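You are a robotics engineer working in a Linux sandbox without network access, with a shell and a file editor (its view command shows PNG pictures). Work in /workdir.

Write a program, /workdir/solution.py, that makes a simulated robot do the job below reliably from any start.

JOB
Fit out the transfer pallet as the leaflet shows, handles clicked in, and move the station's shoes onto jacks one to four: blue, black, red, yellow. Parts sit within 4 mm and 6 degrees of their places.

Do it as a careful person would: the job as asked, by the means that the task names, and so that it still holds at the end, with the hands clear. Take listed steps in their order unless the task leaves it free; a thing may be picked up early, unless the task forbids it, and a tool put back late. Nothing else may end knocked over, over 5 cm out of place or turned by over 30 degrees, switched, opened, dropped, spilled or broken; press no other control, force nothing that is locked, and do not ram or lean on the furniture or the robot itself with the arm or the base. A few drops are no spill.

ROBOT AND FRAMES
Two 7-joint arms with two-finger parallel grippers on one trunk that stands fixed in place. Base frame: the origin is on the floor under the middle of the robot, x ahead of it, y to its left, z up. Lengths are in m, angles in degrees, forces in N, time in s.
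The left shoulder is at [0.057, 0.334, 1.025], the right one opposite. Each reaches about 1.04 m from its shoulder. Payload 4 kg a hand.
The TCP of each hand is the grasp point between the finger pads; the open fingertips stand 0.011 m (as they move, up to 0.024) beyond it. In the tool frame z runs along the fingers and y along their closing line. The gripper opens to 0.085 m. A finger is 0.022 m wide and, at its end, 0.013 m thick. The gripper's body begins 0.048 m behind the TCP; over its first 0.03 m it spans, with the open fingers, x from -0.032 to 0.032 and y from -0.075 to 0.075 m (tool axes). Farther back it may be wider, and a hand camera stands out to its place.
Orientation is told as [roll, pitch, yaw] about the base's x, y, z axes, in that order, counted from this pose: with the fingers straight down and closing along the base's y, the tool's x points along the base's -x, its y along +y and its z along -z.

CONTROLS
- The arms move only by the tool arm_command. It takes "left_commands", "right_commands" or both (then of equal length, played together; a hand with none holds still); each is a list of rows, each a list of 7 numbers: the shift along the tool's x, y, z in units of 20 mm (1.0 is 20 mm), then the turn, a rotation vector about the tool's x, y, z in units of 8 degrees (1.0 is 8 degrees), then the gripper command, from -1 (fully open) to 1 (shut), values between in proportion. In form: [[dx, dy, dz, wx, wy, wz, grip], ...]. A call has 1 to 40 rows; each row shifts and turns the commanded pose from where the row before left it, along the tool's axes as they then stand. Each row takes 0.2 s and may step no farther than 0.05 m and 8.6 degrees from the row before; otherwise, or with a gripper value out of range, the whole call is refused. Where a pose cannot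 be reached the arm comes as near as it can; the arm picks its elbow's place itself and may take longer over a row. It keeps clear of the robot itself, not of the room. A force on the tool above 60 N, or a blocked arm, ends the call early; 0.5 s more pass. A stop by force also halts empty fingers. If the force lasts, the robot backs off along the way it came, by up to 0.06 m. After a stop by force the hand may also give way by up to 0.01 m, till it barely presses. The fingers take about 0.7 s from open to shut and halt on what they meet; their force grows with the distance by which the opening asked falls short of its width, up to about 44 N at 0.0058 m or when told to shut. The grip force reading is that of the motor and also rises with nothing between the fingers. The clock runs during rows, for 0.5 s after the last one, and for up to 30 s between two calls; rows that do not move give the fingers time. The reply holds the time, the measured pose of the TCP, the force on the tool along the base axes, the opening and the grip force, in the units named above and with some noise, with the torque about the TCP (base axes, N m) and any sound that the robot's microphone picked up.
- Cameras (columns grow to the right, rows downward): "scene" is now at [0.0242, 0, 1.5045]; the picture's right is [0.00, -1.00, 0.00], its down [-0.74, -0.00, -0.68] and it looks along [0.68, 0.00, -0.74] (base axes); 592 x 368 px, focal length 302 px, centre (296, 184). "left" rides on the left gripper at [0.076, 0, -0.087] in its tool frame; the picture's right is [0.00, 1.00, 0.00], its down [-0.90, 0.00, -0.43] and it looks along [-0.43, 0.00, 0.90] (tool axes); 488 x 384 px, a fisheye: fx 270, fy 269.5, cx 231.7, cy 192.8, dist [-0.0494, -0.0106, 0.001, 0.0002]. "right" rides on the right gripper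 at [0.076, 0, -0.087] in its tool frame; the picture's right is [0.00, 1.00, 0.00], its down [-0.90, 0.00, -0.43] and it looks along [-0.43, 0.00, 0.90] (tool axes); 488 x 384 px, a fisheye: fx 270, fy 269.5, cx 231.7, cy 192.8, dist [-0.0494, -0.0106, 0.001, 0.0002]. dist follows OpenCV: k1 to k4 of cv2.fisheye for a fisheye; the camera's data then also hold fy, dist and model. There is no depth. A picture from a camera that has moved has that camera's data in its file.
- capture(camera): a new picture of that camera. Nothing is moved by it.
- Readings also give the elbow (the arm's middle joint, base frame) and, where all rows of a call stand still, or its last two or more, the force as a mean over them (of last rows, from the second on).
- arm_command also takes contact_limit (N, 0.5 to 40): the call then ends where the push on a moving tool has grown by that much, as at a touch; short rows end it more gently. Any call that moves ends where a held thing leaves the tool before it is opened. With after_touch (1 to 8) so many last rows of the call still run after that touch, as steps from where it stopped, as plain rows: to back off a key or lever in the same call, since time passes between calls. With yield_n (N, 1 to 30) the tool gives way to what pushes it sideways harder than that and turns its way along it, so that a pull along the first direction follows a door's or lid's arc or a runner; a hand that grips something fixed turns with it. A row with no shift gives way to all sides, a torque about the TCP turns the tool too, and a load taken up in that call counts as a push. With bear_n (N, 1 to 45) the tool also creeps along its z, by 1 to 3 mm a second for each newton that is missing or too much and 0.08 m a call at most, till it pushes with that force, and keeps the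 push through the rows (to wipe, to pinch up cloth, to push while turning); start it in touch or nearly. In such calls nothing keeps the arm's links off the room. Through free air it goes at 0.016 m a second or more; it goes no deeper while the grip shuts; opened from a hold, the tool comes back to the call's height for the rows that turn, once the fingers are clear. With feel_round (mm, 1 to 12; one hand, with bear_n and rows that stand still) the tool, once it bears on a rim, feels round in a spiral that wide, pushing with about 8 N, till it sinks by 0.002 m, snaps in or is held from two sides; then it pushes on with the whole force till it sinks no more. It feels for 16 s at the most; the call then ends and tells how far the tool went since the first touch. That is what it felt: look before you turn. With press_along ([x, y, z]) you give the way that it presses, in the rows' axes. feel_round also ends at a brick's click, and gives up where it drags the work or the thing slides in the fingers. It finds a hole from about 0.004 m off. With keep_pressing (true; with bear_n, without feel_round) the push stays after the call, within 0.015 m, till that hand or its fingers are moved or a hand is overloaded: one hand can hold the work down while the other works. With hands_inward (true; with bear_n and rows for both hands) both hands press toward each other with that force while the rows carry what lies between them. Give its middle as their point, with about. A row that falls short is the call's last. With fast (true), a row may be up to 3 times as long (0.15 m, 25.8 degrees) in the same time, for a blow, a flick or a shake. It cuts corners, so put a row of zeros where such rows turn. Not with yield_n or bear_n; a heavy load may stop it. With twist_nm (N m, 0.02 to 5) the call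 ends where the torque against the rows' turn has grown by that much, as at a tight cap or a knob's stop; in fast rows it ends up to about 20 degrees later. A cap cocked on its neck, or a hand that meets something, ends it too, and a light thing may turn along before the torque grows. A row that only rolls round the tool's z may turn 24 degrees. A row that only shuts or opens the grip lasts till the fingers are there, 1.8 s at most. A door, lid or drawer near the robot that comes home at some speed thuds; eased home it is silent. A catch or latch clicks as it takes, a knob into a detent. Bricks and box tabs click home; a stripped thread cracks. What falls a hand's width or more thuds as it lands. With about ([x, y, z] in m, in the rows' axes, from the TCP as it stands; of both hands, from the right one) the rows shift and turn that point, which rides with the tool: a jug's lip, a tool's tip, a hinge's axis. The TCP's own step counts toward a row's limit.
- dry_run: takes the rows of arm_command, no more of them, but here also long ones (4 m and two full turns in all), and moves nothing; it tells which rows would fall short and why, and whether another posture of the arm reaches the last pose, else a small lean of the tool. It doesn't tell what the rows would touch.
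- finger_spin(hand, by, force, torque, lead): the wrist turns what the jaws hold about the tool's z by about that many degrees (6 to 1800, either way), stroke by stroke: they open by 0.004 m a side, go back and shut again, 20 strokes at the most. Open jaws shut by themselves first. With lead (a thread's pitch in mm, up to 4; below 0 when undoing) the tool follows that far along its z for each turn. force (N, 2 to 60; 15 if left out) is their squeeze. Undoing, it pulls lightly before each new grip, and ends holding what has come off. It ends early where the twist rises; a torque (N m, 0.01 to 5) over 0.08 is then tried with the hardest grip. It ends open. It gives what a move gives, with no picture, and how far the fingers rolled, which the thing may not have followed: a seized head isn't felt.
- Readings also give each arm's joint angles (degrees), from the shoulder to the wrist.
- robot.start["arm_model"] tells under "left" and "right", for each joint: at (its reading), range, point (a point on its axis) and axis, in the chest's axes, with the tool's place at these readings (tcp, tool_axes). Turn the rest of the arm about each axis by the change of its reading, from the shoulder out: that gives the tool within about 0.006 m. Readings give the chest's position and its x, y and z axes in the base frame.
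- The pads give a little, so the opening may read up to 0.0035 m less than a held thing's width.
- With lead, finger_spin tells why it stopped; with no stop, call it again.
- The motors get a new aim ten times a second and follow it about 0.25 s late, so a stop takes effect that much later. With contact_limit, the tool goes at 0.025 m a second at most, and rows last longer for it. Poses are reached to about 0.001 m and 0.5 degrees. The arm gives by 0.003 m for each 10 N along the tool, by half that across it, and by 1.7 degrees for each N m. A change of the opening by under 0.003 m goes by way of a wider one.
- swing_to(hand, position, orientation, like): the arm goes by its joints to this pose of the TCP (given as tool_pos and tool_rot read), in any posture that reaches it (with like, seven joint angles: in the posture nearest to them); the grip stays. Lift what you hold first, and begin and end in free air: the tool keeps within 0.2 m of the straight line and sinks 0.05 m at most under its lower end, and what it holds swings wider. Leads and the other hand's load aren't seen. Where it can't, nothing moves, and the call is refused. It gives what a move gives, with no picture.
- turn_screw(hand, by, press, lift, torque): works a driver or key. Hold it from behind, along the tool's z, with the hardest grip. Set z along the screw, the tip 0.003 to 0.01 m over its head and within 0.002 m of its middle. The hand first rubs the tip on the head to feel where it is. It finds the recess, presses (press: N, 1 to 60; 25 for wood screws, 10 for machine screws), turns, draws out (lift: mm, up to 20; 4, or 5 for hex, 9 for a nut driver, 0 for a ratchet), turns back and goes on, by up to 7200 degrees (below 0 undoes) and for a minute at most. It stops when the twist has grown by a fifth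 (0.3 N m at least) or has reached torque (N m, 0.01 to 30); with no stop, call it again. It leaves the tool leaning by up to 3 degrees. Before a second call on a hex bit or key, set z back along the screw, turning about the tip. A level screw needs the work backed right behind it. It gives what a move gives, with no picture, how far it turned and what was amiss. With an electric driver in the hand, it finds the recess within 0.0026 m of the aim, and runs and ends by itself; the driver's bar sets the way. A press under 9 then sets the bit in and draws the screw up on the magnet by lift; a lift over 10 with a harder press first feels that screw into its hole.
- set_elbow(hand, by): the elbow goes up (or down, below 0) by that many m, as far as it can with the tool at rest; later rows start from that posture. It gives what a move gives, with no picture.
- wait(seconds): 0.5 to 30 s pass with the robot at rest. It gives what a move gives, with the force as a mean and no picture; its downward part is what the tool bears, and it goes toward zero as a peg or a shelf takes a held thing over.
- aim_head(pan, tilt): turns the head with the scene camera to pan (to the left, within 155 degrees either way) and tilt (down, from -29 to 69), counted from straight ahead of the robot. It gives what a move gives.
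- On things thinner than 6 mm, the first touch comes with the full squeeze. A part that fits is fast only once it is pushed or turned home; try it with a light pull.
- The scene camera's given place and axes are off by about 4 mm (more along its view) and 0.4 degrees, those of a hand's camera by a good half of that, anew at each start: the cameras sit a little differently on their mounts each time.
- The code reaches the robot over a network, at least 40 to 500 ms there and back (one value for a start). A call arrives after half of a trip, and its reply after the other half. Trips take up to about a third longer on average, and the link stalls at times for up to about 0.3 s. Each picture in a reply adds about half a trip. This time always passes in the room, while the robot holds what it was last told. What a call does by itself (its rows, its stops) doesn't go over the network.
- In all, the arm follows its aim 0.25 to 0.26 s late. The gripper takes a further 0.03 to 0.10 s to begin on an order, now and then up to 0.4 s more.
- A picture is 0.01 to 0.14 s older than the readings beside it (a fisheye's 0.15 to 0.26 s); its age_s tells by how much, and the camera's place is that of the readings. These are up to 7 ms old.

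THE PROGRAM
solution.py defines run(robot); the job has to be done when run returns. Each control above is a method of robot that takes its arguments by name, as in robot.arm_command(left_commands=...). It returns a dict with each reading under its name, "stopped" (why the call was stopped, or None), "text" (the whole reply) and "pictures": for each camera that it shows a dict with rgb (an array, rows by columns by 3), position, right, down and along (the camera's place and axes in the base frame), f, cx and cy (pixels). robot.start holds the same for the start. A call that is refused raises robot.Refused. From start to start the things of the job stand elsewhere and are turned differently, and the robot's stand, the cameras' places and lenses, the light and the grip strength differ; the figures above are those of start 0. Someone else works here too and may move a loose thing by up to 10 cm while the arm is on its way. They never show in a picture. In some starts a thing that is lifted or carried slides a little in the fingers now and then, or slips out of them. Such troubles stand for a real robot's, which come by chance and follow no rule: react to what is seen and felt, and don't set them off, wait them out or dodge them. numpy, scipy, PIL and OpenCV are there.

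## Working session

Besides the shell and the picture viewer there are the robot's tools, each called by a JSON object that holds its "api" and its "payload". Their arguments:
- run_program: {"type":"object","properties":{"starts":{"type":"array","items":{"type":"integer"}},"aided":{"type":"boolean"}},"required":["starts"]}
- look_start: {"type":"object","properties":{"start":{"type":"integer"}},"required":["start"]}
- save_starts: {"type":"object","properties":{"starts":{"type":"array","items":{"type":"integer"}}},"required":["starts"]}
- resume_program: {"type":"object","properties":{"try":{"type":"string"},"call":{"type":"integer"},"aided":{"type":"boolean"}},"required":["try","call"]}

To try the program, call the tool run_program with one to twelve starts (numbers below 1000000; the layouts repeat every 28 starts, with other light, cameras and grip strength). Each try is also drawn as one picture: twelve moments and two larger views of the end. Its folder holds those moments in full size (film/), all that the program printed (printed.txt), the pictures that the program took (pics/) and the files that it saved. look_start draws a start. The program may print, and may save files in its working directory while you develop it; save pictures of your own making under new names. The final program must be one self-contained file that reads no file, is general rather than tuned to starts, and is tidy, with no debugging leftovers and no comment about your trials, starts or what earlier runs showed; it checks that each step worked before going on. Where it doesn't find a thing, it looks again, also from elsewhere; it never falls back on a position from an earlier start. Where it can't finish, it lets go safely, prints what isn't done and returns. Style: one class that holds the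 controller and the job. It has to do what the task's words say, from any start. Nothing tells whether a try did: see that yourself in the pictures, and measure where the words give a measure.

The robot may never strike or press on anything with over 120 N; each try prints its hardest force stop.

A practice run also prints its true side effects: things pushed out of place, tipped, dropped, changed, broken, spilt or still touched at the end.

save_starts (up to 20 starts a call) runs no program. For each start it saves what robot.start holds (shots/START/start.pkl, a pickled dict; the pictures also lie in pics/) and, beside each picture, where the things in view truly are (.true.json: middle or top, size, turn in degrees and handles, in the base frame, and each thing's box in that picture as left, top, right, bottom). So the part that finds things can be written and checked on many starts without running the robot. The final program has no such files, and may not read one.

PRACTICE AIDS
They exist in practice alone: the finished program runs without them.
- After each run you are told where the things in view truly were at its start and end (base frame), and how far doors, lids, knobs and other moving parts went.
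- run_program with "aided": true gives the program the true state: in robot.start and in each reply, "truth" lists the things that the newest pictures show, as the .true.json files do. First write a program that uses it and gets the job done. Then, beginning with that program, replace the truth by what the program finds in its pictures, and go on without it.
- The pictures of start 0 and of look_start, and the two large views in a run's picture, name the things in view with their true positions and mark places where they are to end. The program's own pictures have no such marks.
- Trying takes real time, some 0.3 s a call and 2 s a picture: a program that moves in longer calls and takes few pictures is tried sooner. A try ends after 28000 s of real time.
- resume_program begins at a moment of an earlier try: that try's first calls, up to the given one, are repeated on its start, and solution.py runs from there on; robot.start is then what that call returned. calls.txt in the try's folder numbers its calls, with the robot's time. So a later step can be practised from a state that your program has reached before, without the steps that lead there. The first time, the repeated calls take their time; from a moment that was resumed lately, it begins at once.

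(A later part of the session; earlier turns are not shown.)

```bash
cd /workdir && cat src/10_geometry.py src/20_models.py
```

```text
"""Fits out the shoe transfer pallet: handles, jack posts, toe rests, then the four shoes.

Every thing has a small mesh. It is found by colour in the hand cameras' pictures and placed exactly by
fitting the mesh's edges. A part goes to its place in one hand, or from hand to hand where one arm
cannot do both ends of the move. Poses are 4 x 4 matrices in metres; meshes are drawn in millimetres.
"""
from contextlib import suppress
from functools import lru_cache
from itertools import product
from types import SimpleNamespace

import cv2
import numpy as np
from scipy.ndimage import gaussian_filter, maximum_filter, minimum_filter1d
from scipy.spatial import cKDTree
from scipy.spatial.transform import Rotation

MM = 0.001
UP = np.array([0.0, 0.0, 1.0])


# ---------------------------------------------------------------- poses

def pose(position=(0, 0, 0), rotation=np.eye(3)):
    """One pose or, like most of the helpers below, a whole array of them."""
    matrix = np.zeros(np.broadcast_shapes(np.shape(position)[:-1], np.shape(rotation)[:-2]) + (4, 4))
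    matrix[..., :3, :3], matrix[..., :3, 3], matrix[..., 3, 3] = rotation, position, 1
    return matrix


def turn(axes, *degrees):
    angles = np.stack(np.broadcast_arrays(*degrees), axis=-1)
    return Rotation.from_euler(axes, angles.reshape(-1, len(axes)), degrees=True).as_matrix().reshape(*angles.shape[:-1], 3, 3)


def spin(vector):
    return Rotation.from_rotvec(vector).as_matrix()


def spin_of(rotation):
    return Rotation.from_matrix(rotation).as_rotvec()


def inverse(frame):
    return pose(-(frame[..., None, :3, 3] @ frame[..., :3, :3])[..., 0, :], frame[..., :3, :3].swapaxes(-1, -2))


def carry(frame, points):
    origin = frame[..., :3, 3].reshape(*frame.shape[:-2], *[1] * (np.ndim(points) - 1), 3)
    return np.asarray(points) @ frame[..., :3, :3].swapaxes(-1, -2) + origin


def shifted(frame, by):
    return pose(frame[..., :3, 3] + by, frame[..., :3, :3])


def backed(tool, distance):
    return shifted(tool, -distance * tool[..., :3, 2])


def unit(vectors):
    return vectors / (np.linalg.norm(vectors, axis=-1, keepdims=True) + 1e-12)


def apart(a, b):
    """Distance (m) and angle (degrees) between two poses."""
    return np.linalg.norm(a[:3, 3] - b[:3, 3]), np.degrees(np.linalg.norm(spin_of(a[:3, :3].T @ b[:3, :3])))


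def heading(frame):
    return np.degrees(np.arctan2(frame[1, 0], frame[0, 0]))


def pointing(tilt, azimuth=0.0, twist=0.0):
    """Tool axes tilted from straight down toward the azimuth; with no twist the camera is on top."""
    return turn('ZY', azimuth, -tilt) @ np.diag([1.0, -1.0, -1.0]) @ turn('z', twist)


def directions(count):
    """Unit vectors spread evenly over the sphere, from straight up to straight down."""
    z, around = np.linspace(1, -1, count), np.arange(count) * np.pi * (3 - 5 ** 0.5)
    return np.c_[np.sqrt(1 - z * z) * np.cos(around), np.sqrt(1 - z * z) * np.sin(around), z]


WAYS = directions(150)
ATTITUDES = turn('ZYZ', np.arange(0, 360, 15)[:, None], -np.degrees(np.arccos(WAYS[:, 2])),
                 -np.degrees(np.arctan2(WAYS[:, 1], WAYS[:, 0]))).reshape(-1, 3, 3)


# ---------------------------------------------------------------- meshes

PAINTS = ('wood', 'room', 'red', 'orange', 'yellow', 'green', 'mint', 'blue', 'black', 'slate', 'steel', 'grey', 'white',
          'navy', 'leather', 'paper', 'mirror')


def loft(rings, paint, ends=None):
    """Closed solid through rings of points; paint is one colour or one for each patch between the rings."""
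    rings = np.asarray(rings, float)
    count, around = rings.shape[:2]
    paint = np.broadcast_to(paint, (count - 1, around))
    faces = []
    for i, k in product(range(count - 1), range(around)):
        a, b, c, d = rings[i, k], rings[i, (k + 1) % around], rings[i + 1, (k + 1) % around], rings[i + 1, k]
        faces += [((a, b, c), paint[i, k]), ((a, c, d), paint[i, k])]
    for k in range(around):
        faces.append(((rings[0].mean(0), rings[0, (k + 1) % around], rings[0, k]), ends or paint[0, k]))
        faces.append(((rings[-1].mean(0), rings[-1, k], rings[-1, (k + 1) % around]), ends or paint[-1, k]))
    outward = sum(np.linalg.det(corners) for corners, _ in faces) > 0
    return [(corners if outward else corners[::-1], colour) for corners, colour in faces]


def rectangle(length, width, x=0.0, y=0.0):
    return np.array([(-1, -1), (1, -1), (1, 1), (-1, 1)]) * (length / 2, width / 2) + (x, y)


def circle(diameter, x=0.0, y=0.0):
    angles = np.arange(12) * np.pi / 6
    return np.c_[np.cos(angles), np.sin(angles)] * diameter * 0.508 + (x, y)


def level(outline, z):
    return np.c_[outline, np.full(len(outline), z)]


def prism(outline, bottom, top, paint, ends=None):
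    return loft([level(outline, bottom), level(outline, top)], paint, ends)


def pillow(length, width, bottom, top, radius, paint):
    """A box with rounded edges."""
    core = np.repeat(rectangle(length - 2 * radius, width - 2 * radius), 3, axis=0)
    outward = turn('z', np.add.outer((180, 270, 0, 90), (0, 45, 90)).ravel())[:, :2, 0] * np.tile((1, 1.04, 1), 4)[:, None]
    profile = [(0.0, 0.0), (0.735, 0.265), (1.0, 1.0)]
    return loft([level(core + out * radius * outward, bottom + up * radius) for out, up in profile]
                + [level(core + out * radius * outward, top - up * radius) for out, up in profile[::-1]], paint)


def mark(outline, z, paint):
    """A flat patch that faces up."""
    ring = level(outline, z)
    return [((ring.mean(0), ring[k - 1], ring[k]), paint) for k in range(len(ring))]


def mesh(*solids, grain=4.0):
    """Triangles, points along their edges and points spread over the surface, all in metres."""
    faces = [face for solid in solids for face in solid]
    corners = np.array([face[0] for face in faces])
    normals = np.cross(corners[:, 1] - corners[:, 0], corners[:, 2] - corners[:, 0])
    areas = np.linalg.norm(normals, axis=1) / 2
    real = areas > 1e-3
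    corners, normals, areas = corners[real], unit(normals[real]), areas[real]
    paints = np.array([PAINTS.index(face[1]) for face in faces])[real]
    shared = {}
    for face, k in product(range(len(corners)), range(3)):
        ends = sorted(tuple(end) for end in corners[face, [k - 1, k]].round(3))
        shared.setdefault(tuple(ends), []).append(face)
    points, tangents, sides, sharp = [], [], [], []
    for (a, b), pair in shared.items():
        first, second = pair[0], pair[-1]
        facing = normals[first] @ normals[second]
        marked = first == second or paints[first] != paints[second] or facing < 0.6
        if marked or facing < 0.99999:
            step = np.subtract(b, a)
            count = max(1, round(np.linalg.norm(step) / (0.6 * grain)))
            points += [a + step * (i + 0.5) / count for i in range(count)]
            tangents += [unit(step)] * count
            sides += [(first, second)] * count
            sharp += [marked] * count
    chance = np.random.default_rng(0)
    owner = np.searchsorted(np.cumsum(areas), np.arange(0.5, areas.sum() / grain ** 2) * grain ** 2)
    skin = np.einsum('nk,nkd->nd', chance.dirichlet((1, 1, 1), len(owner)), corners[owner])
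    vertices = np.unique(corners.reshape(-1, 3).round(3), axis=0)
    inside = cKDTree(np.array(points)[sharp]).query(skin)[0] > 0.5 * grain
    groups = [np.flatnonzero(inside & (paints[owner] == paint)) for paint in np.unique(paints[owner[inside]])]
    probes = np.concatenate([group[thinned(skin[group], max(10, 220 * len(group) // inside.sum()))] for group in groups])
    shown = [np.maximum(normals[owner[probes]] @ way, 0) * ~hidden(way, skin[probes] * MM, corners * MM) for way in WAYS]
    return SimpleNamespace(
        corners=corners * MM, normals=normals, paints=paints, vertices=vertices * MM,
        middle=(vertices.min(0) + vertices.max(0)) / 2 * MM, radius=np.linalg.norm(np.ptp(vertices, axis=0)) / 2 * MM,
        edge=np.array(points) * MM, warp=np.zeros((len(points), 3)), tangents=np.array(tangents), sides=np.array(sides), sharp=np.array(sharp),
        grain=grain, skin=np.r_[skin, vertices] * MM, skin_normals=np.r_[normals[owner], 0 * vertices], tree=cKDTree(skin * MM),
        probes=(skin[probes] * MM).astype(np.float32), probe_paints=paints[owner[probes]],
        shown=np.array(shown, np.float32) / np.sum(shown, axis=1).mean())


def thinned(points, count):
    """Indices of so many points that lie far from one another."""
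    chosen, distance = [0], np.full(len(points), np.inf)
    for _ in range(min(count, len(points)) - 1):
        distance = np.minimum(distance, np.linalg.norm(points - points[chosen[-1]], axis=1))
        chosen.append(distance.argmax())
    return np.array(chosen)


def hidden(eye, points, corners, slack=0.0012):
    """Which points lie behind a triangle as seen from the eye."""
    a, b, c = (corners - eye).transpose(1, 0, 2)
    volume = np.einsum('ij,ij->i', a, np.cross(b, c))
    a, b, c, volume = (value[volume < 0] for value in (a, b, c, volume))
    rays = points - eye
    rays = rays - slack * unit(rays)
    u, v, w = (rays @ (np.cross(p, q) / volume[:, None]).T for p, q in ((b, c), (c, a), (a, b)))
    return ((u > 0) & (v > 0) & (w > 0) & (u + v + w > 1)).any(axis=1)

# ---------------------------------------------------------------- the things

BENCH_HEIGHT = 0.74                     # m; nominal, until it has been measured
BAYS = (132, 44, -44, -132)             # y of jacks one to four on the pallet and on the station
POST_X, REST_X, HANDLE_Y, LEG_X = 58, -58, 197, 40
PALLET_HEIGHT, RACK_HEIGHT, STATION_HEIGHT = 24, 18, 6
SOCKET_DEPTH, STATION_SINK, PLATE_TOP, BAR_HEIGHT = 14, 10.5, 49, 53.5
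SHOE_ORDER = ('blue', 'black', 'red', 'yellow')

# A lasted shoe, sole up, from toe to heel, with its origin at the thimble's mouth. For each section: x, then
# (y, z) of the insole's edge, the feather edge, the widest place, the flank, the collar and the top's edge on
# one side, and y of the same six on the other side.
SHOE_SECTIONS = np.array([
@@SHOE@@])


def shoe_solids(colour):
    rings = []
    for x, *rest in SHOE_SECTIONS:
        outer, heights, inner = rest[:12:2], rest[1:12:2], rest[12:]
        ring = list(zip(inner[::-1], heights[::-1])) + list(zip(outer, heights))
        rings.append([(x, y, z) for y, z in ring])
    crown = ['mint' if x > -47 else colour for x in SHOE_SECTIONS[:-1, 0]]
    sole = ['white' if -140 < x < 20 else 'grey' for x in SHOE_SECTIONS[:-1, 0]]
    paint = [[top, colour, colour, colour, 'grey', middle, 'grey', colour, colour, colour, top, top]
             for top, middle in zip(crown, sole)]
    thimble = [(corners[::-1], black) for corners, black in mark(circle(7.5), -0.1, 'black')]
    return [loft(rings, paint), thimble]


def post_solids(x=0.0, y=0.0, z=0.0):
    """A jack post; the origin of each small part is the middle of its foot."""
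    solids = [prism(rectangle(27.5, 17.5, x, y), z, z + 41, 'navy'), prism(rectangle(67.4, 35.2, x, y), z + 41, z + 48.6, 'mirror', 'steel'),
              loft([level(circle(across, x, y), z + up) for across, up in ((6.5, 48.6), (6.5, 65.3), (3.2, 67.3))], 'mirror')]
    for side in (-1, 1):
        solids.append(loft([level(rectangle(41, 7.6, x, y + side * 13.7), z + 48.65),
                            level(rectangle(41, 3.8, x, y + side * 15.6), z + 55)], 'mirror', 'steel'))
    return solids


def rest_solids():
    return [prism(rectangle(11.3, 17.5), 0, 89, 'green'), pillow(12, 30, 89, 97, 2.3, 'slate')]


def handle_solids():
    return [pillow(96, 14, 46, 61, 3.5, 'orange')] + [prism(circle(10, x), 0, 46, 'mirror') for x in (-LEG_X, LEG_X)]


def pallet_solids():
    """Its origin is the middle of its top."""
    holes = [rectangle(29, 20, POST_X, y) for y in BAYS] + [rectangle(13, 19, REST_X, y) for y in BAYS]
    holes += [circle(11, x, y) for x in (-LEG_X, LEG_X) for y in (-HANDLE_Y, HANDLE_Y)]
    slab = prism(rectangle(183.6, 430), -PALLET_HEIGHT, 0, 'paper', 'steel')
    return [slab, mark(rectangle(10.4, 340, -82.5), 0.05, 'yellow'), *(mark(hole, 0.05, 'slate') for hole in holes)]


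def station_solids():
    """Its origin is on its plate, between the jacks and the toe rests."""
    solids = [prism(rectangle(178, 343, 7.5), -STATION_HEIGHT, 0, 'slate')]
    for y in BAYS:
        solids += post_solids(POST_X, y, -STATION_SINK)
        solids += [prism(rectangle(11.3, 17.5, REST_X, y), 0, 89 - STATION_SINK, 'mirror'),
                   prism(rectangle(11, 29, REST_X, y), 89 - STATION_SINK, 96.5 - STATION_SINK, 'slate')]
    return solids


def rack_solids():
    """Its origin is the middle of its top."""
    return [prism(rectangle(50, 783), -RACK_HEIGHT, 0, 'slate')]


def leaflet_solids():
    """A tent card; its origin is the middle of its front foot."""
    return [loft([[(-6, y, 0), (148, y, 262), (250, y, 0)] for y in (-211, 211)], 'paper')]


@lru_cache(maxsize=None)
def shape_of(name):
    """The mesh of a part, of a fixture, or of a shoe by its paint."""
    if name in PAINTS:
        return mesh(*shoe_solids(name), grain=4.0)
    solids, grain = {'handle': (handle_solids, 3), 'post': (post_solids, 3), 'rest': (rest_solids, 3), 'pallet': (pallet_solids, 6),
                     'station': (station_solids, 5), 'rack': (rack_solids, 7), 'leaflet': (leaflet_solids, 11)}[name]
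    return mesh(*solids(), grain=grain)


# ---------------------------------------------------------------- the hands

CAMERA = pose((0.076, 0.0, -0.087), turn('YZ', -25.5, 90))
WIDEST = 0.085


def fingertip(width):
    """How far the fingertips stand beyond the TCP at an opening."""
    return (np.sqrt(57.1 ** 2 - (width / MM / 2 - 5) ** 2) - 32) * MM


@lru_cache(maxsize=None)
def hand_blocks(opening):
    """The hand at an opening (whole mm) as boxes in the tool frame: their frames and half sizes, pads first."""
    half, tip = opening / 2, fingertip(opening * MM) / MM
    joint = np.array([half + 7.8, tip - 44.7])
    knuckle, root, drive = joint + (17.9, -6.3), np.array([12.7, -76.7]), np.array([30.6, -83.2])
    swing = np.arctan2(37.6, 43.0) - np.arctan2(*(joint - root))
    elbow = drive + turn('z', np.degrees(swing))[:2, :2] @ (31.5, -3.8)
    bars = [((half + 3.5, tip - 34), (half + 3.5, tip - 3.5), 3.5, 11), ((half + 8.5, tip - 8), (half + 15, tip - 38), 4.5, 7.5),
            (joint, knuckle, 6, 8), (root, joint, 6.5, 19.5), (elbow, elbow + (6, 47), 7, 14), (drive, elbow, 7, 9)]
    blocks = []
    for (start, end, thick, wide), side in product(bars, (1, -1)):
        start, end = np.multiply(start, (side, 1)), np.multiply(end, (side, 1))
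        lean = -np.degrees(np.arctan2(*(end - start)))
        blocks.append((pose(np.r_[0, (start + end) / 2] * MM, turn('x', lean)),
                       (wide, thick, np.linalg.norm(end - start) / 2 + thick)))
    blocks += [(pose((0, 0, -0.075)), (30, 36, 16)), (pose((0, 0, -0.118)), (39, 41, 27)),
               (pose((0, 0, -0.240)), (47, 47, 95)), (pose((0.056, 0, -0.152)), (19, 48, 17)),
               (CAMERA @ pose((0, 0, -0.017)), (20, 20, 16)), (pose((0.052, 0, -0.116)), (22, 14, 12))]
    return np.array([frame for frame, _ in blocks]), np.array([size for _, size in blocks]) * MM


def boxes(frames, halves, paint):
    """The triangles of some boxes, and points spread over their faces."""
    cube = np.array([corners for corners, _ in prism(rectangle(2, 2), -1, 1, paint)])
    corners, skin = [], []
    for frame, half in zip(frames, halves):
        lattice = np.array(list(product(*(np.linspace(-1, 1, 2 + int(size / 0.009)) for size in half))))
        corners += [carry(frame, cube * half)]
        skin += [carry(frame, lattice[np.abs(lattice).max(axis=1) == 1] * half)]
    corners = np.concatenate(corners)
    return SimpleNamespace(corners=corners, paints=np.full(len(corners), PAINTS.index(paint)), skin=np.concatenate(skin))


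@lru_cache(maxsize=None)
def hand_shape(opening):
    return boxes(*hand_blocks(opening), 'black')


def limb(start, end):
    """A link of an arm as a shape and its pose."""
    along = unit(end - start)
    across = unit(np.cross(along, (1, 2, 3)))
    return (boxes([pose()], [(0.055, 0.055, np.linalg.norm(end - start) / 2 + 0.05)], 'paper'),
            pose((start + end) / 2, np.c_[across, np.cross(along, across), along]))
```

```bash
cd /workdir && cat src/30_vision.py src/35_find.py
```

```text
# ---------------------------------------------------------------- pictures

WOOD = np.array([160.0, 130.0, 92.0])


def ramp(value, low, high):
    return np.clip((value - low) / (high - low), 0, 1)


def likenesses(image):
    """For each of the PAINTS, how much each pixel looks like it (0 to 255)."""
    hue, saturation, value = cv2.split(cv2.cvtColor(cv2.GaussianBlur(image, (0, 0), 0.7) / 255, cv2.COLOR_RGB2HSV))

    def near(centre, full, none):
        return ramp(np.abs((hue - centre + 180) % 360 - 180), none, full)

    lit, pale = ramp(value, 0.06, 0.14), ramp(saturation, 0.36, 0.24)
    dim = ramp(saturation * value, 0.13, 0.08)
    maps = {
        'wood': near(33, 8, 14) * ramp(saturation, 0.22, 0.32) * ramp(saturation, 0.72, 0.62) * ramp(value, 0.15, 0.28),
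        'room': np.full_like(hue, 0.75),
        'red': near(355, 12, 20) * ramp(saturation, 0.40, 0.55) * lit,
        'orange': near(17, 8, 13) * ramp(saturation - 0.2 * ramp(hue, 19, 27), 0.32, 0.45) * ramp(value, 0.12, 0.25),
        'yellow': near(43, 8, 13) * ramp(saturation, 0.56, 0.68) * lit,
        'green': near(120, 30, 50) * ramp(saturation, 0.20, 0.38) * lit,
        'mint': near(145, 30, 50) * ramp(saturation, 0.12, 0.24) * lit,
        'blue': near(222, 20, 35) * ramp(saturation, 0.28, 0.45) * ramp(value, 0.03, 0.08),
        'black': dim * ramp(value, 0.34, 0.20),
        'slate': dim * ramp(value, 0.52, 0.40),
        'steel': pale * ramp(value, 0.24, 0.42),
        'grey': pale * ramp(value, 0.14, 0.26),
        'white': pale * ramp(value, 0.24, 0.46)}
    maps['mirror'] = 0.55 + 0.45 * np.maximum(pale, dim)
    maps['paper'] = 1 - maps['wood']
    maps['navy'] = np.maximum(maps['blue'], maps['black'])
    maps['leather'] = np.max([maps[colour] for colour in SHOE_ORDER], axis=0)
    return np.array([(255 * maps[paint]).astype(np.uint8) for paint in PAINTS])


def woody(image):
    hue, saturation, value = cv2.split(cv2.cvtColor(image / 255, cv2.COLOR_RGB2HSV))
    return (np.abs(hue - 34) < 9) & (saturation > 0.28) & (saturation < 0.58) & (value > 0.25)


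def develop(picture, gain):
    """A picture without its lens's distortion, its colours balanced on the bench's wood where enough of that shows."""
    image = picture['rgb'].astype(np.float32)
    lens = np.array([[picture['f'], 0, picture['cx']], [0, picture.get('fy', picture['f']), picture['cy']], [0, 0, 1]])
    valid = np.ones(image.shape[:2], np.uint8)
    wood = woody(image)
    if wood.mean() > 0.04:
        gain = (WOOD / np.median(image[wood], axis=0)).astype(np.float32)
    if 'dist' in picture:
        flat = np.array([[lens[0, 0], 0, 330], [0, lens[0, 0], 225], [0, 0, 1]])
        maps = cv2.fisheye.initUndistortRectifyMap(lens, np.array(picture['dist'], float), np.eye(3), flat, (660, 440), cv2.CV_32FC1)
        image, valid, lens = cv2.remap(image, *maps, cv2.INTER_CUBIC), cv2.remap(valid, *maps, cv2.INTER_NEAREST), flat
        valid &= cv2.circle(np.zeros_like(valid), (330, 225), int(1.3 * flat[0, 0]), 1, -1)
    image = np.maximum(image, 0) * gain
    valid = cv2.erode(valid, np.ones((5, 5)), borderValue=0) > 0
    patches, labels, sizes, _ = cv2.connectedComponentsWithStats(cv2.erode(woody(image).astype(np.uint8), np.ones((3, 3))))
    bench = np.zeros(valid.shape, np.uint8)
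    large = np.isin(labels, [k for k in range(1, patches) if sizes[k, cv2.CC_STAT_AREA] > 150])
    if large.any():
        cv2.fillConvexPoly(bench, cv2.convexHull(cv2.findNonZero(large.astype(np.uint8))), 1)
    return SimpleNamespace(image=image, focal=lens[0, 0], centre=lens[:2, 2], valid=valid, gain=gain,
                           ground=1 - bench, colours=likenesses(image))


def pixels_of(view, local):
    return local[..., :2] / np.maximum(local[..., 2:], 0.002) * view.focal + view.centre.astype(local.dtype)


def project(view, points):
    """Pixels of base-frame points; the view's frame has x to the right, y down and z along the sight."""
    return pixels_of(view, carry(inverse(view.frame), points))


def cells_of(view, local):
    """Flat indices of the pixels that show points of the view's frame; those outside land on its invalid border."""
    rows, columns = view.valid.shape
    pixels = pixels_of(view, local) + 0.5
    return np.clip(pixels[..., 1], 0, rows - 1).astype(np.int32) * columns + np.clip(pixels[..., 0], 0, columns - 1).astype(np.int32)


def in_sight(view, points, slack=0.004):
    local = carry(inverse(view.frame), points)
    return (local[..., 2] > 0.01) & (local[..., 2] < view.depth.ravel()[cells_of(view, local)] + slack)


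def expect(view, things):
    """Draws the known things and the hands into a view: how far off they are and how well they explain each pixel."""
    placed = [(thing.shape, thing.frame) for thing in things if thing.frame is not None] + view.hands
    corners = np.concatenate([carry(inverse(view.frame) @ frame, shape.corners) for shape, frame in placed])
    paints = np.concatenate([shape.paints for shape, _ in placed])
    normals = np.cross(corners[:, 1] - corners[:, 0], corners[:, 2] - corners[:, 0])
    offsets = (normals * corners[:, 0]).sum(axis=1)
    outlines = (16 * pixels_of(view, corners)).astype(np.int32)
    drawn = np.flatnonzero((offsets < 0) & (corners[..., 2].min(axis=1) > 0.004) & (outlines.max(axis=1) > 0).all(axis=1)
                           & (outlines.min(axis=1) < 16 * np.array(view.valid.shape[::-1])).all(axis=1))
    face = np.full(view.valid.shape, len(corners), np.int32)
    for k in drawn[np.argsort(-corners[drawn, :, 2].max(axis=1))].tolist():
        cv2.fillConvexPoly(face, outlines[k], k, cv2.LINE_4, 4)
    planes = np.r_[normals / np.minimum(offsets, -1e-15)[:, None], [(0, 0, 0.1)]].astype(np.float32)
    across, down = ((np.arange(size, dtype=np.float32) - np.float32(middle)) / np.float32(view.focal)
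                    for size, middle in zip(face.shape[::-1], view.centre))
    nearness = planes[:, 0][face] * across + planes[:, 1][face] * down[:, None] + planes[:, 2][face]
    depth = np.maximum(1 / np.maximum(nearness, 0.1), np.r_[corners[..., 2].min(axis=1), 0].astype(np.float32)[face])
    view.depth = cv2.erode(np.where(view.valid, depth, np.float32(0)), np.ones((3, 3)))
    paint = np.where(face < len(corners), np.r_[paints, 0][face], view.ground)
    view.explained = np.take_along_axis(view.colours, paint[None], 0)[0]
    return view


# ---------------------------------------------------------------- finding a thing by its colours

def probed(view, shape, frames):
    """For each pose and probe of a mesh: how much it shows (1 in all for a whole view), how like its paint its pixel
    is, and how well that pixel is explained already."""
    eye = carry(inverse(frames), view.frame[:3, 3]) - shape.middle
    points = carry((inverse(view.frame) @ frames).astype(np.float32), shape.probes)
    cells = cells_of(view, points)
    weight = shape.shown[(eye @ WAYS.T).argmax(axis=1)] * ((points[..., 2] < view.depth.ravel()[cells] + 0.006) & (points[..., 2] > 0.01))
    return (weight, view.colours.ravel()[cells + shape.probe_paints * view.valid.size] / np.float32(255),
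            view.explained.ravel()[cells] / np.float32(255))


def evidence(views, shape, frames):
    """For each pose, how much better the mesh explains the pixels it covers than what is known does."""
    return sum((weight * (like - explained - 0.08)).sum(axis=1) for weight, like, explained in (probed(view, shape, frames) for view in views))


def resemblance(views, shape, frame, paints=PAINTS):
    """How like their paints the mesh's visible patches of these paints are, and how much of them shows."""
    weight, like, _ = np.concatenate([probed(view, shape, frame[None]) for view in views], axis=1)
    weight = weight * np.isin(shape.probe_paints, [PAINTS.index(paint) for paint in paints])
    return (weight * like).sum() / (weight.sum() + 0.002), weight.sum()


def climb(merit, starts, middle, errors, rounds=(60, 30, 16, 10, 6, 4, 3)):
    """Improves the best of many starting poses by trying ever smaller random changes; returns the best few."""
    chance = np.random.default_rng(len(starts))
    frames, merits = starts, merit(starts)
    for number, keep in enumerate(rounds):
        frames = frames[np.argsort(-merits)[:keep]]
        steps = chance.normal(size=(len(frames), 20 + 8 * number, 6)) * errors * 0.75 ** number
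        steps[:, 0] = 0
        centres = carry(frames, middle)[:, None]
        turns = spin(steps[..., 3:].reshape(-1, 3)).reshape(*steps.shape[:2], 3, 3)
        tried = pose(centres + steps[..., :3], turns) @ pose(-centres) @ frames[:, None]
        scores = merit(tried.reshape(-1, 4, 4)).reshape(steps.shape[:2])
        frames, merits = tried[np.arange(len(frames)), scores.argmax(axis=1)], scores.max(axis=1)
    return frames[np.argsort(-merits)]


def clusters(views, paints, grid, spread, count):
    """The places in a grid of points where most views show one of the paints and nothing known accounts for it."""
    votes, voters = np.zeros((2, *grid.shape[:3]), np.float32)
    for view in views:
        fresh = np.maximum(view.colours[[PAINTS.index(paint) for paint in paints]].max(axis=0).astype(np.float32) - view.explained, 0)
        local = carry(inverse(view.frame), grid)
        cells = cells_of(view, local)
        seen = (local[..., 2] > 0.02) & (local[..., 2] < view.depth.ravel()[cells])
        votes += seen * np.sqrt(cv2.blur(fresh / 255, (5, 5)).ravel()[cells].clip(0, 1))
        voters += seen
    density = gaussian_filter((votes / (voters + 0.7)) ** 4, spread, mode='nearest')
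    peaks = (density == maximum_filter(density, 5)) & (density > 0.002)
    return grid[peaks][np.argsort(-density[peaks])[:count]]


# ---------------------------------------------------------------- placing a thing by its edges

def sample(image, pixels):
    return cv2.remap(image, pixels.astype(np.float32), None, cv2.INTER_LINEAR, borderMode=cv2.BORDER_REPLICATE)


def edge_matches(view, shape, frame, reach):
    """Pairs the visible edges of a mesh with edges in the picture that lie within reach pixels across them."""
    eye = carry(inverse(frame), view.frame[:3, 3])
    facing = (np.einsum('ij,ij->i', shape.normals, eye - shape.corners[:, 0]) > 0)[shape.sides]
    index = np.flatnonzero((facing[:, 0] != facing[:, 1]) | (shape.sharp & facing[:, 0]))
    index = index[in_sight(view, carry(frame, shape.edge[index]))]
    index = index[~hidden(eye, shape.edge[index], shape.corners)]
    if not len(index):
        return None
    points, facing = carry(frame, shape.edge[index] + shape.warp[index]), facing[index]
    near = np.where(facing[:, 0], shape.sides[index, 0], shape.sides[index, 1])
    far = shape.sides[index].sum(axis=1) - near
    pixels = project(view, points)
    along = project(view, points + MM * shape.tangents[index] @ frame[:3, :3].T) - pixels
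    normals = unit(along[:, ::-1] * (1, -1))
    inward = project(view, points + 0.05 * (carry(frame, shape.corners[near].mean(axis=1)) - points)) - pixels
    normals *= -np.sign(np.einsum('ij,ij->i', normals, inward) + 1e-12)[:, None]
    offsets = np.arange(-reach - 2, reach + 2.1, 0.5)
    line = pixels[:, None] + offsets[:, None] * normals[:, None]
    profile = sum(sample(view.image, line + side * unit(along)[:, None]) for side in (-1, 0, 1)) / 3
    strength = np.linalg.norm(profile[:, 2:] - profile[:, :-2], axis=2)[:, 3:-3]
    inner, outer = np.zeros((2, *line.shape[:2]))
    for paint in set(shape.paints[near]) | set(shape.paints[far]):
        likeness = sample(view.colours[paint], line) / 255
        inner[shape.paints[near] == paint] = likeness[shape.paints[near] == paint]
        outer[shape.paints[far] == paint] = likeness[shape.paints[far] == paint]
    beyond = np.where((facing.all(axis=1) & (near != far))[:, None], outer[:, 8:], 1 - inner[:, 8:])
    likely = (0.1 + 0.9 * inner[:, :-8]) * (0.4 + 0.6 * beyond)
    offsets = offsets[4:-4]
    merit = np.sqrt(strength) * likely * np.exp(-0.5 * (offsets / (0.9 * reach)) ** 2)
    merit[:, 1:-1] *= (strength[:, 1:-1] >= strength[:, :-2]) & (strength[:, 1:-1] >= strength[:, 2:])
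    best, row = 1 + merit[:, 1:-1].argmax(axis=1), np.arange(len(index))
    before, peak, after = (strength[row, best + k] for k in (-1, 0, 1))
    miss = offsets[best] + np.clip(0.25 * (after - before) / (2 * peak - before - after + 1e-6), -0.25, 0.25)
    slope = np.stack([((project(view, points + 0.1 * MM * axis) - pixels) * normals).sum(axis=1) for axis in np.eye(3)], 1)
    scale = view.focal * MM / np.linalg.norm(points - view.frame[:3, 3], axis=1)
    return SimpleNamespace(index=index, points=points, slope=slope / (0.1 * MM), miss=miss, scale=scale,
                           weight=ramp(peak, 3, 14) * likely[row, best] * (merit[row, best] > 0),
                           length=np.minimum(np.linalg.norm(along, axis=1) / scale, 1))


def robust(found, reach):
    """Least-squares weights of edge matches. Far ones count less, and so do very close views, where the mesh's own errors show."""
    weight = found.weight * found.length / (1 + (found.miss / max(0.5, 0.35 * reach)) ** 2) ** 1.5
    return weight / (1 + (0.55 * found.scale) ** 4) ** 0.5


def nudged(frame, twist, axes):
    """The frame shifted along and turned about the given axes."""
    return axes @ pose(twist[:3], spin(twist[3:])) @ inverse(axes) @ frame


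def twist_rows(found, axes):
    local = found.slope @ axes[:3, :3]
    return np.c_[local, np.cross(carry(inverse(axes), found.points), local)]


def leeway(*values):
    """Expected errors: three shifts in mm and three turns in degrees."""
    return np.r_[np.multiply(values[:3], MM), np.radians(values[3:])]


def fit(views, shape, start, errors, axes=None, reaches=(8, 6, 4, 3, 2, 2)):
    """Moves a mesh onto its edges in the views. Returns the pose and the share of its edges that agree."""
    axes = pose(carry(start, shape.middle)) if axes is None else axes
    frame, twist, agreeing = start, np.zeros(6), 0.0
    for reach in reaches:
        matches = [found for found in (edge_matches(view, shape, frame, reach) for view in views) if found]
        if not matches:
            return frame, 0.0
        normal, gradient = np.diag(errors ** -2.0), -twist / errors ** 2
        for found in matches:
            rows, weight = twist_rows(found, shifted(axes, axes[:3, :3] @ twist[:3])), robust(found, reach)
            normal, gradient = normal + rows.T * weight @ rows, gradient + rows.T * weight @ found.miss
        twist = twist + np.linalg.solve(normal, gradient)
        frame = nudged(start, twist, axes)
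        agreeing = (sum((found.length * np.sqrt(found.weight) * (np.abs(found.miss) < 0.8 + 0.4 * found.scale)).sum() for found in matches)
                    / (5 + sum(found.length.sum() for found in matches)))
    return frame, agreeing


def as_seen(view, shape, frame):
    """The mesh with its edges drawn onto those that a picture shows at a known pose, which takes out the mesh's own errors."""
    found, warp = edge_matches(view, shape, frame, 4), shape.warp.copy()
    if found:
        warp[found.index] = found.slope @ frame[:3, :3] * ((found.weight > 0.02) * found.miss / (found.slope ** 2).sum(axis=1))[:, None]
    return SimpleNamespace(**{**vars(shape), 'warp': warp})


def edge_shift(view, shape, before, after):
    """By how many pixels a mesh's visible edges move across themselves from one pose to another."""
    found = edge_matches(view, shape, after, 2)
    return np.abs((found.slope * (found.points - carry(before @ inverse(after), found.points))).sum(axis=1) * found.weight).max() if found else 0.0


def calibrate(views, shape, start):
    """Fits a level mesh and the mounting of the cameras together. Returns the mesh's pose and each camera's error."""
    cameras = sorted({view.camera for view in views})
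    errors = np.r_[leeway(30, 30, 10, 0.02, 0.02, 5), np.tile(leeway(3, 3, 5, 0.3, 0.3, 0.3), len(cameras)),
                   np.tile(leeway(0.4, 0.4, 0.4, 0.06, 0.06, 0.06), len(views))]
    axes, state = pose(start[:3, 3]), np.zeros(len(errors))
    blocks = np.arange(len(errors)).reshape(-1, 6)
    for reach in (14, 10, 7, 5, 3, 2, 2, 2):
        normal, gradient = np.diag(errors ** -2.0), -state / errors ** 2
        for view, own in zip(views, blocks[1 + len(cameras):]):
            mount, trial = blocks[1 + cameras.index(view.camera)], SimpleNamespace(**vars(view))
            trial.frame = nudged(view.frame, state[mount] + state[own], view.frame)
            found = edge_matches(trial, shape, nudged(start, state[:6], axes), reach)
            if found:
                rows, weight = np.zeros((len(found.miss), len(errors))), robust(found, reach)
                rows[:, :6] = twist_rows(found, axes)
                rows[:, mount] = rows[:, own] = -twist_rows(found, trial.frame)
                normal, gradient = normal + rows.T * weight @ rows, gradient + rows.T * weight @ found.miss
        state = state + np.linalg.solve(normal, gradient)
    return nudged(start, state[:6], axes), {camera: pose(state[own[:3]], spin(state[own[3:]])) for camera, own in zip(cameras, blocks[1:])}

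# ---------------------------------------------------------------- searching the bench

TELLTALES = {'shoe': ('red', 'yellow', 'blue', 'white', 'mint'), 'handle': ('orange',), 'rest': ('green',), 'post': ('steel', 'navy')}
SURE, STILL, PLAIN = 0.52, 0.46, 0.72     # least quality of a find; least match of a known thing; a match beyond doubt
CELL = 0.005
PLAN = np.stack(np.meshgrid(np.arange(0.2, 1.4, CELL), np.arange(-1.1, 1.1, CELL), [0.0], indexing='ij'), axis=-1)[:, :, 0]


def plan_cells(points):
    """Where points lie in maps of the room as seen from above."""
    index = ((points[..., :2] - PLAN[0, 0, :2]) / CELL + 0.5).astype(int)
    return index[..., 0].clip(0, PLAN.shape[0] - 1), index[..., 1].clip(0, PLAN.shape[1] - 1)


def bench_map(views, height):
    """How far each cell of the plan lies inside the outline of the wooden top."""
    wood = np.zeros(PLAN.shape[:2], np.uint8)
    for view in views:
        cells = cells_of(view, carry(inverse(view.frame), PLAN + UP * height))
        wood |= (view.colours[PAINTS.index('wood')].ravel()[cells] > 200) & view.valid.ravel()[cells]
    _, labels, sizes, _ = cv2.connectedComponentsWithStats(cv2.morphologyEx(wood, cv2.MORPH_OPEN, np.ones((3, 3))))
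    top = (labels == 1 + sizes[1:, cv2.CC_STAT_AREA].argmax()).astype(np.uint8)
    cv2.fillConvexPoly(top, cv2.convexHull(cv2.findNonZero(top)), 1)
    return CELL * (cv2.distanceTransform(top, cv2.DIST_L2, 3) - cv2.distanceTransform(1 - top, cv2.DIST_L2, 3))


def nearest_views(views, point, count=5):
    """The closest views that show the neighbourhood of a point."""
    around = point + 0.02 * WAYS[:75:5]
    showing = [view for view in views if in_sight(view, around).mean() > 0.3]
    return sorted(showing, key=lambda view: np.linalg.norm(view.frame[:3, 3] - point))[:count]


def judged(views, shape, frame, agreeing):
    """A pose, how much of the thing shows, how well colours and edges match, and how sure a find it would be."""
    like, covered = resemblance(views, shape, frame)
    gained = evidence(views, shape, frame[None])[0] / (covered + 0.1)
    return SimpleNamespace(frame=frame, covered=covered, like=like, agreeing=agreeing, match=0.5 * like + 0.5 * agreeing,
                           quality=0.25 * like + 0.25 * gained + 0.5 * agreeing)


def merit_of(found):
    return found.quality * min(found.covered, 4) ** 0.3


def refine(views, shape, start, reaches=(8, 6, 4, 3, 2, 2)):
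    """Fits a resting thing near a pose, and sets it exactly upright if its edges allow that."""
    frame, agreeing = fit(views, shape, start, leeway(6, 6, 6, 8, 8, 8), reaches=reaches)
    if frame[2, 2] > 0.94:
        straight = pose(carry(frame, shape.middle), turn('z', heading(frame))) @ pose(-shape.middle)
        straight, share = fit(views, shape, straight, leeway(3, 3, 3, 0.01, 0.01, 5), reaches=(5, 3, 2, 2))
        if share > agreeing - 0.06:
            frame, agreeing = straight, share
    return judged(views, shape, frame, agreeing)


def follow(views, shape, start, errors, axes=None):
    """Refits a thing in close views."""
    return judged(views, shape, *fit(views, shape, start, errors, axes, reaches=(14, 9, 6, 4, 3, 2, 2)))


def track(views, shape, start, errors, axes=None):
    """Follows a thing; where that fits poorly, other starts within its leeway are tried too."""
    axes = pose(carry(start, shape.middle)) if axes is None else axes
    best = follow(views, shape, start, errors, axes)
    if best.match < PLAIN:
        twists = np.random.default_rng(0).normal(size=(1500, 6)) * errors * 1.5
        starts = axes @ pose(twists[:, :3], spin(twists[:, 3:])) @ inverse(axes) @ start
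        likely = starts[np.argsort(-evidence(views, shape, starts))[:4]]
        other = max((follow(views, shape, frame, errors, axes) for frame in likely), key=merit_of)
        best = other if other.match > best.match + 0.05 and merit_of(other) > merit_of(best) else best
    return best


def hop(fitted, best, shape, errors, tries):
    """Improves a find by fitting it anew from starts that are scattered about the best pose so far."""
    for twist in np.random.default_rng(tries).normal(size=(tries, 6)) * errors * np.resize((1.5, 1, 0.6), (tries, 1)):
        best = max(best, fitted(nudged(best.frame, twist, pose(carry(best.frame, shape.middle)))), key=merit_of)
    return best


def ground_map(fixtures, bench):
    """The height of the bench, or of a fixture's plate on it, under each cell of the plan."""
    heights = np.full(PLAN.shape[:2], bench)
    for fixture in (fixtures[name] for name in ('pallet', 'station', 'rack')):
        feet, local = fixture.shape.vertices[fixture.shape.vertices[:, 2] < -MM, :2], carry(inverse(fixture.frame), PLAN)[..., :2]
        heights[((local > feet.min(axis=0) + CELL) & (local < feet.max(axis=0) - CELL)).all(axis=-1)] = fixture.frame[2, 3]
    return heights


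def buried(shape, frames, ground):
    """For each pose, the share of a part that would be inside the ground; an upright one may stand in a socket."""
    points = carry(frames, shape.probes)
    depths = ground[plan_cells(points)] - points[..., 2] - SOCKET_DEPTH * MM * (frames[..., 2, 2:3] > 0.85)
    return ramp(depths, 0.002, 0.007).mean(axis=-1)


def polish(views, shape, starts, ground):
    """Fits a resting thing that may lie or lean well off some poses. A handle's thin legs hardly show, so they are tried all round its bar."""
    def merit(frames):
        return evidence(views, shape, frames) - 2 * len(views) * buried(shape, frames, ground)

    def fitted(frame):
        seen = refine(views, shape, frame)
        seen.quality -= 2 * buried(shape, seen.frame, ground)
        seen.doubtful = seen.match < PLAIN or seen.quality < SURE
        return seen

    best = max(map(fitted, starts), key=merit_of)
    if best.doubtful:
        frames = climb(merit, np.repeat(starts, 8, axis=0), shape.middle, leeway(6, 6, 6, 7, 7, 7), rounds=(8, 8, 6, 4, 3, 2, 2))
        best = max(best, *map(fitted, frames), key=merit_of)
    if shape is shape_of('handle') and best.frame[2, 2] < 0.9999:
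        rolled = best.frame @ pose((0, 0, BAR_HEIGHT * MM), turn('x', range(20, 360, 20))) @ pose((0, 0, -BAR_HEIGHT * MM))
        best = max([best, *map(fitted, rolled[buried(shape, rolled, ground) < 0.1])], key=merit_of)
    if best.doubtful and best.quality > 0.7 * SURE:
        best = hop(fitted, best, shape, leeway(2, 2, 2, 3, 3, 3), 6)
    return best


def find_fixture(views, name, height, nearest, farthest):
    """A level thing that faces the robot, with its origin at a height and between two distances ahead."""
    shape, telltale = shape_of(name), {'pallet': 'yellow', 'leaflet': 'paper'}.get(name, 'slate')

    def merit(frames):
        return evidence(views, shape, frames)

    def fitted(frame):
        seen = judged(views, shape, *fit(views, shape, frame, leeway(20, 20, 0.2, 0.01, 0.01, 4), reaches=(12, 8, 5, 3, 2)))
        seen.quality *= 0.5 + 0.5 * resemblance(views, shape, seen.frame, [telltale])[0]
        return seen

    places = list(product(np.arange(nearest, farthest, 0.02), np.arange(-0.65, 0.65, 0.03), [height]))
    starts = pose(np.array(places)[:, None], turn('z', np.arange(-20, 21, 10))).reshape(-1, 4, 4)
    starts, found = starts[np.argsort(-merit(starts))], []
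    while len(starts) and len(found) < 6:
        close = np.linalg.norm(starts[:, :3, 3] - starts[0, :3, 3], axis=1) < 0.12
        found.append(fitted(climb(merit, starts[close][:12], shape.middle, leeway(10, 15, 0, 0, 0, 3), rounds=(12, 6, 4, 2, 1, 1))[0]))
        starts = starts[~close]
    return hop(fitted, max(found, key=merit_of), shape, leeway(15, 25, 0, 0, 0, 7), 90 if name == 'leaflet' else 6)


def find_near(views, shape, point, paint, ground):
    """The best few poses, in any attitude, of a thing that shows a paint at about that point."""
    own = shape.probe_paints == PAINTS.index('leather' if paint in SHOE_ORDER else paint)
    outline = shape.vertices[thinned(shape.vertices, 30)]

    def height(frames):
        points = carry(frames, outline)
        return (points[..., 2] - ground[plan_cells(points)]).min(axis=1)

    def merit(frames):
        return evidence(views, shape, frames) - len(views) * (2 * buried(shape, frames, ground) + 0.3 * ramp(height(frames), 0.01, 0.13))

    starts = pose(point, ATTITUDES) @ pose(-shape.probes[own].mean(axis=0))
    spread = 3 + 80 * shape.radius
    return climb(merit, np.r_[starts[::2], shifted(starts, -UP * height(starts)[:, None])], shape.middle, leeway(spread, spread, spread, 9, 9, 9))
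```

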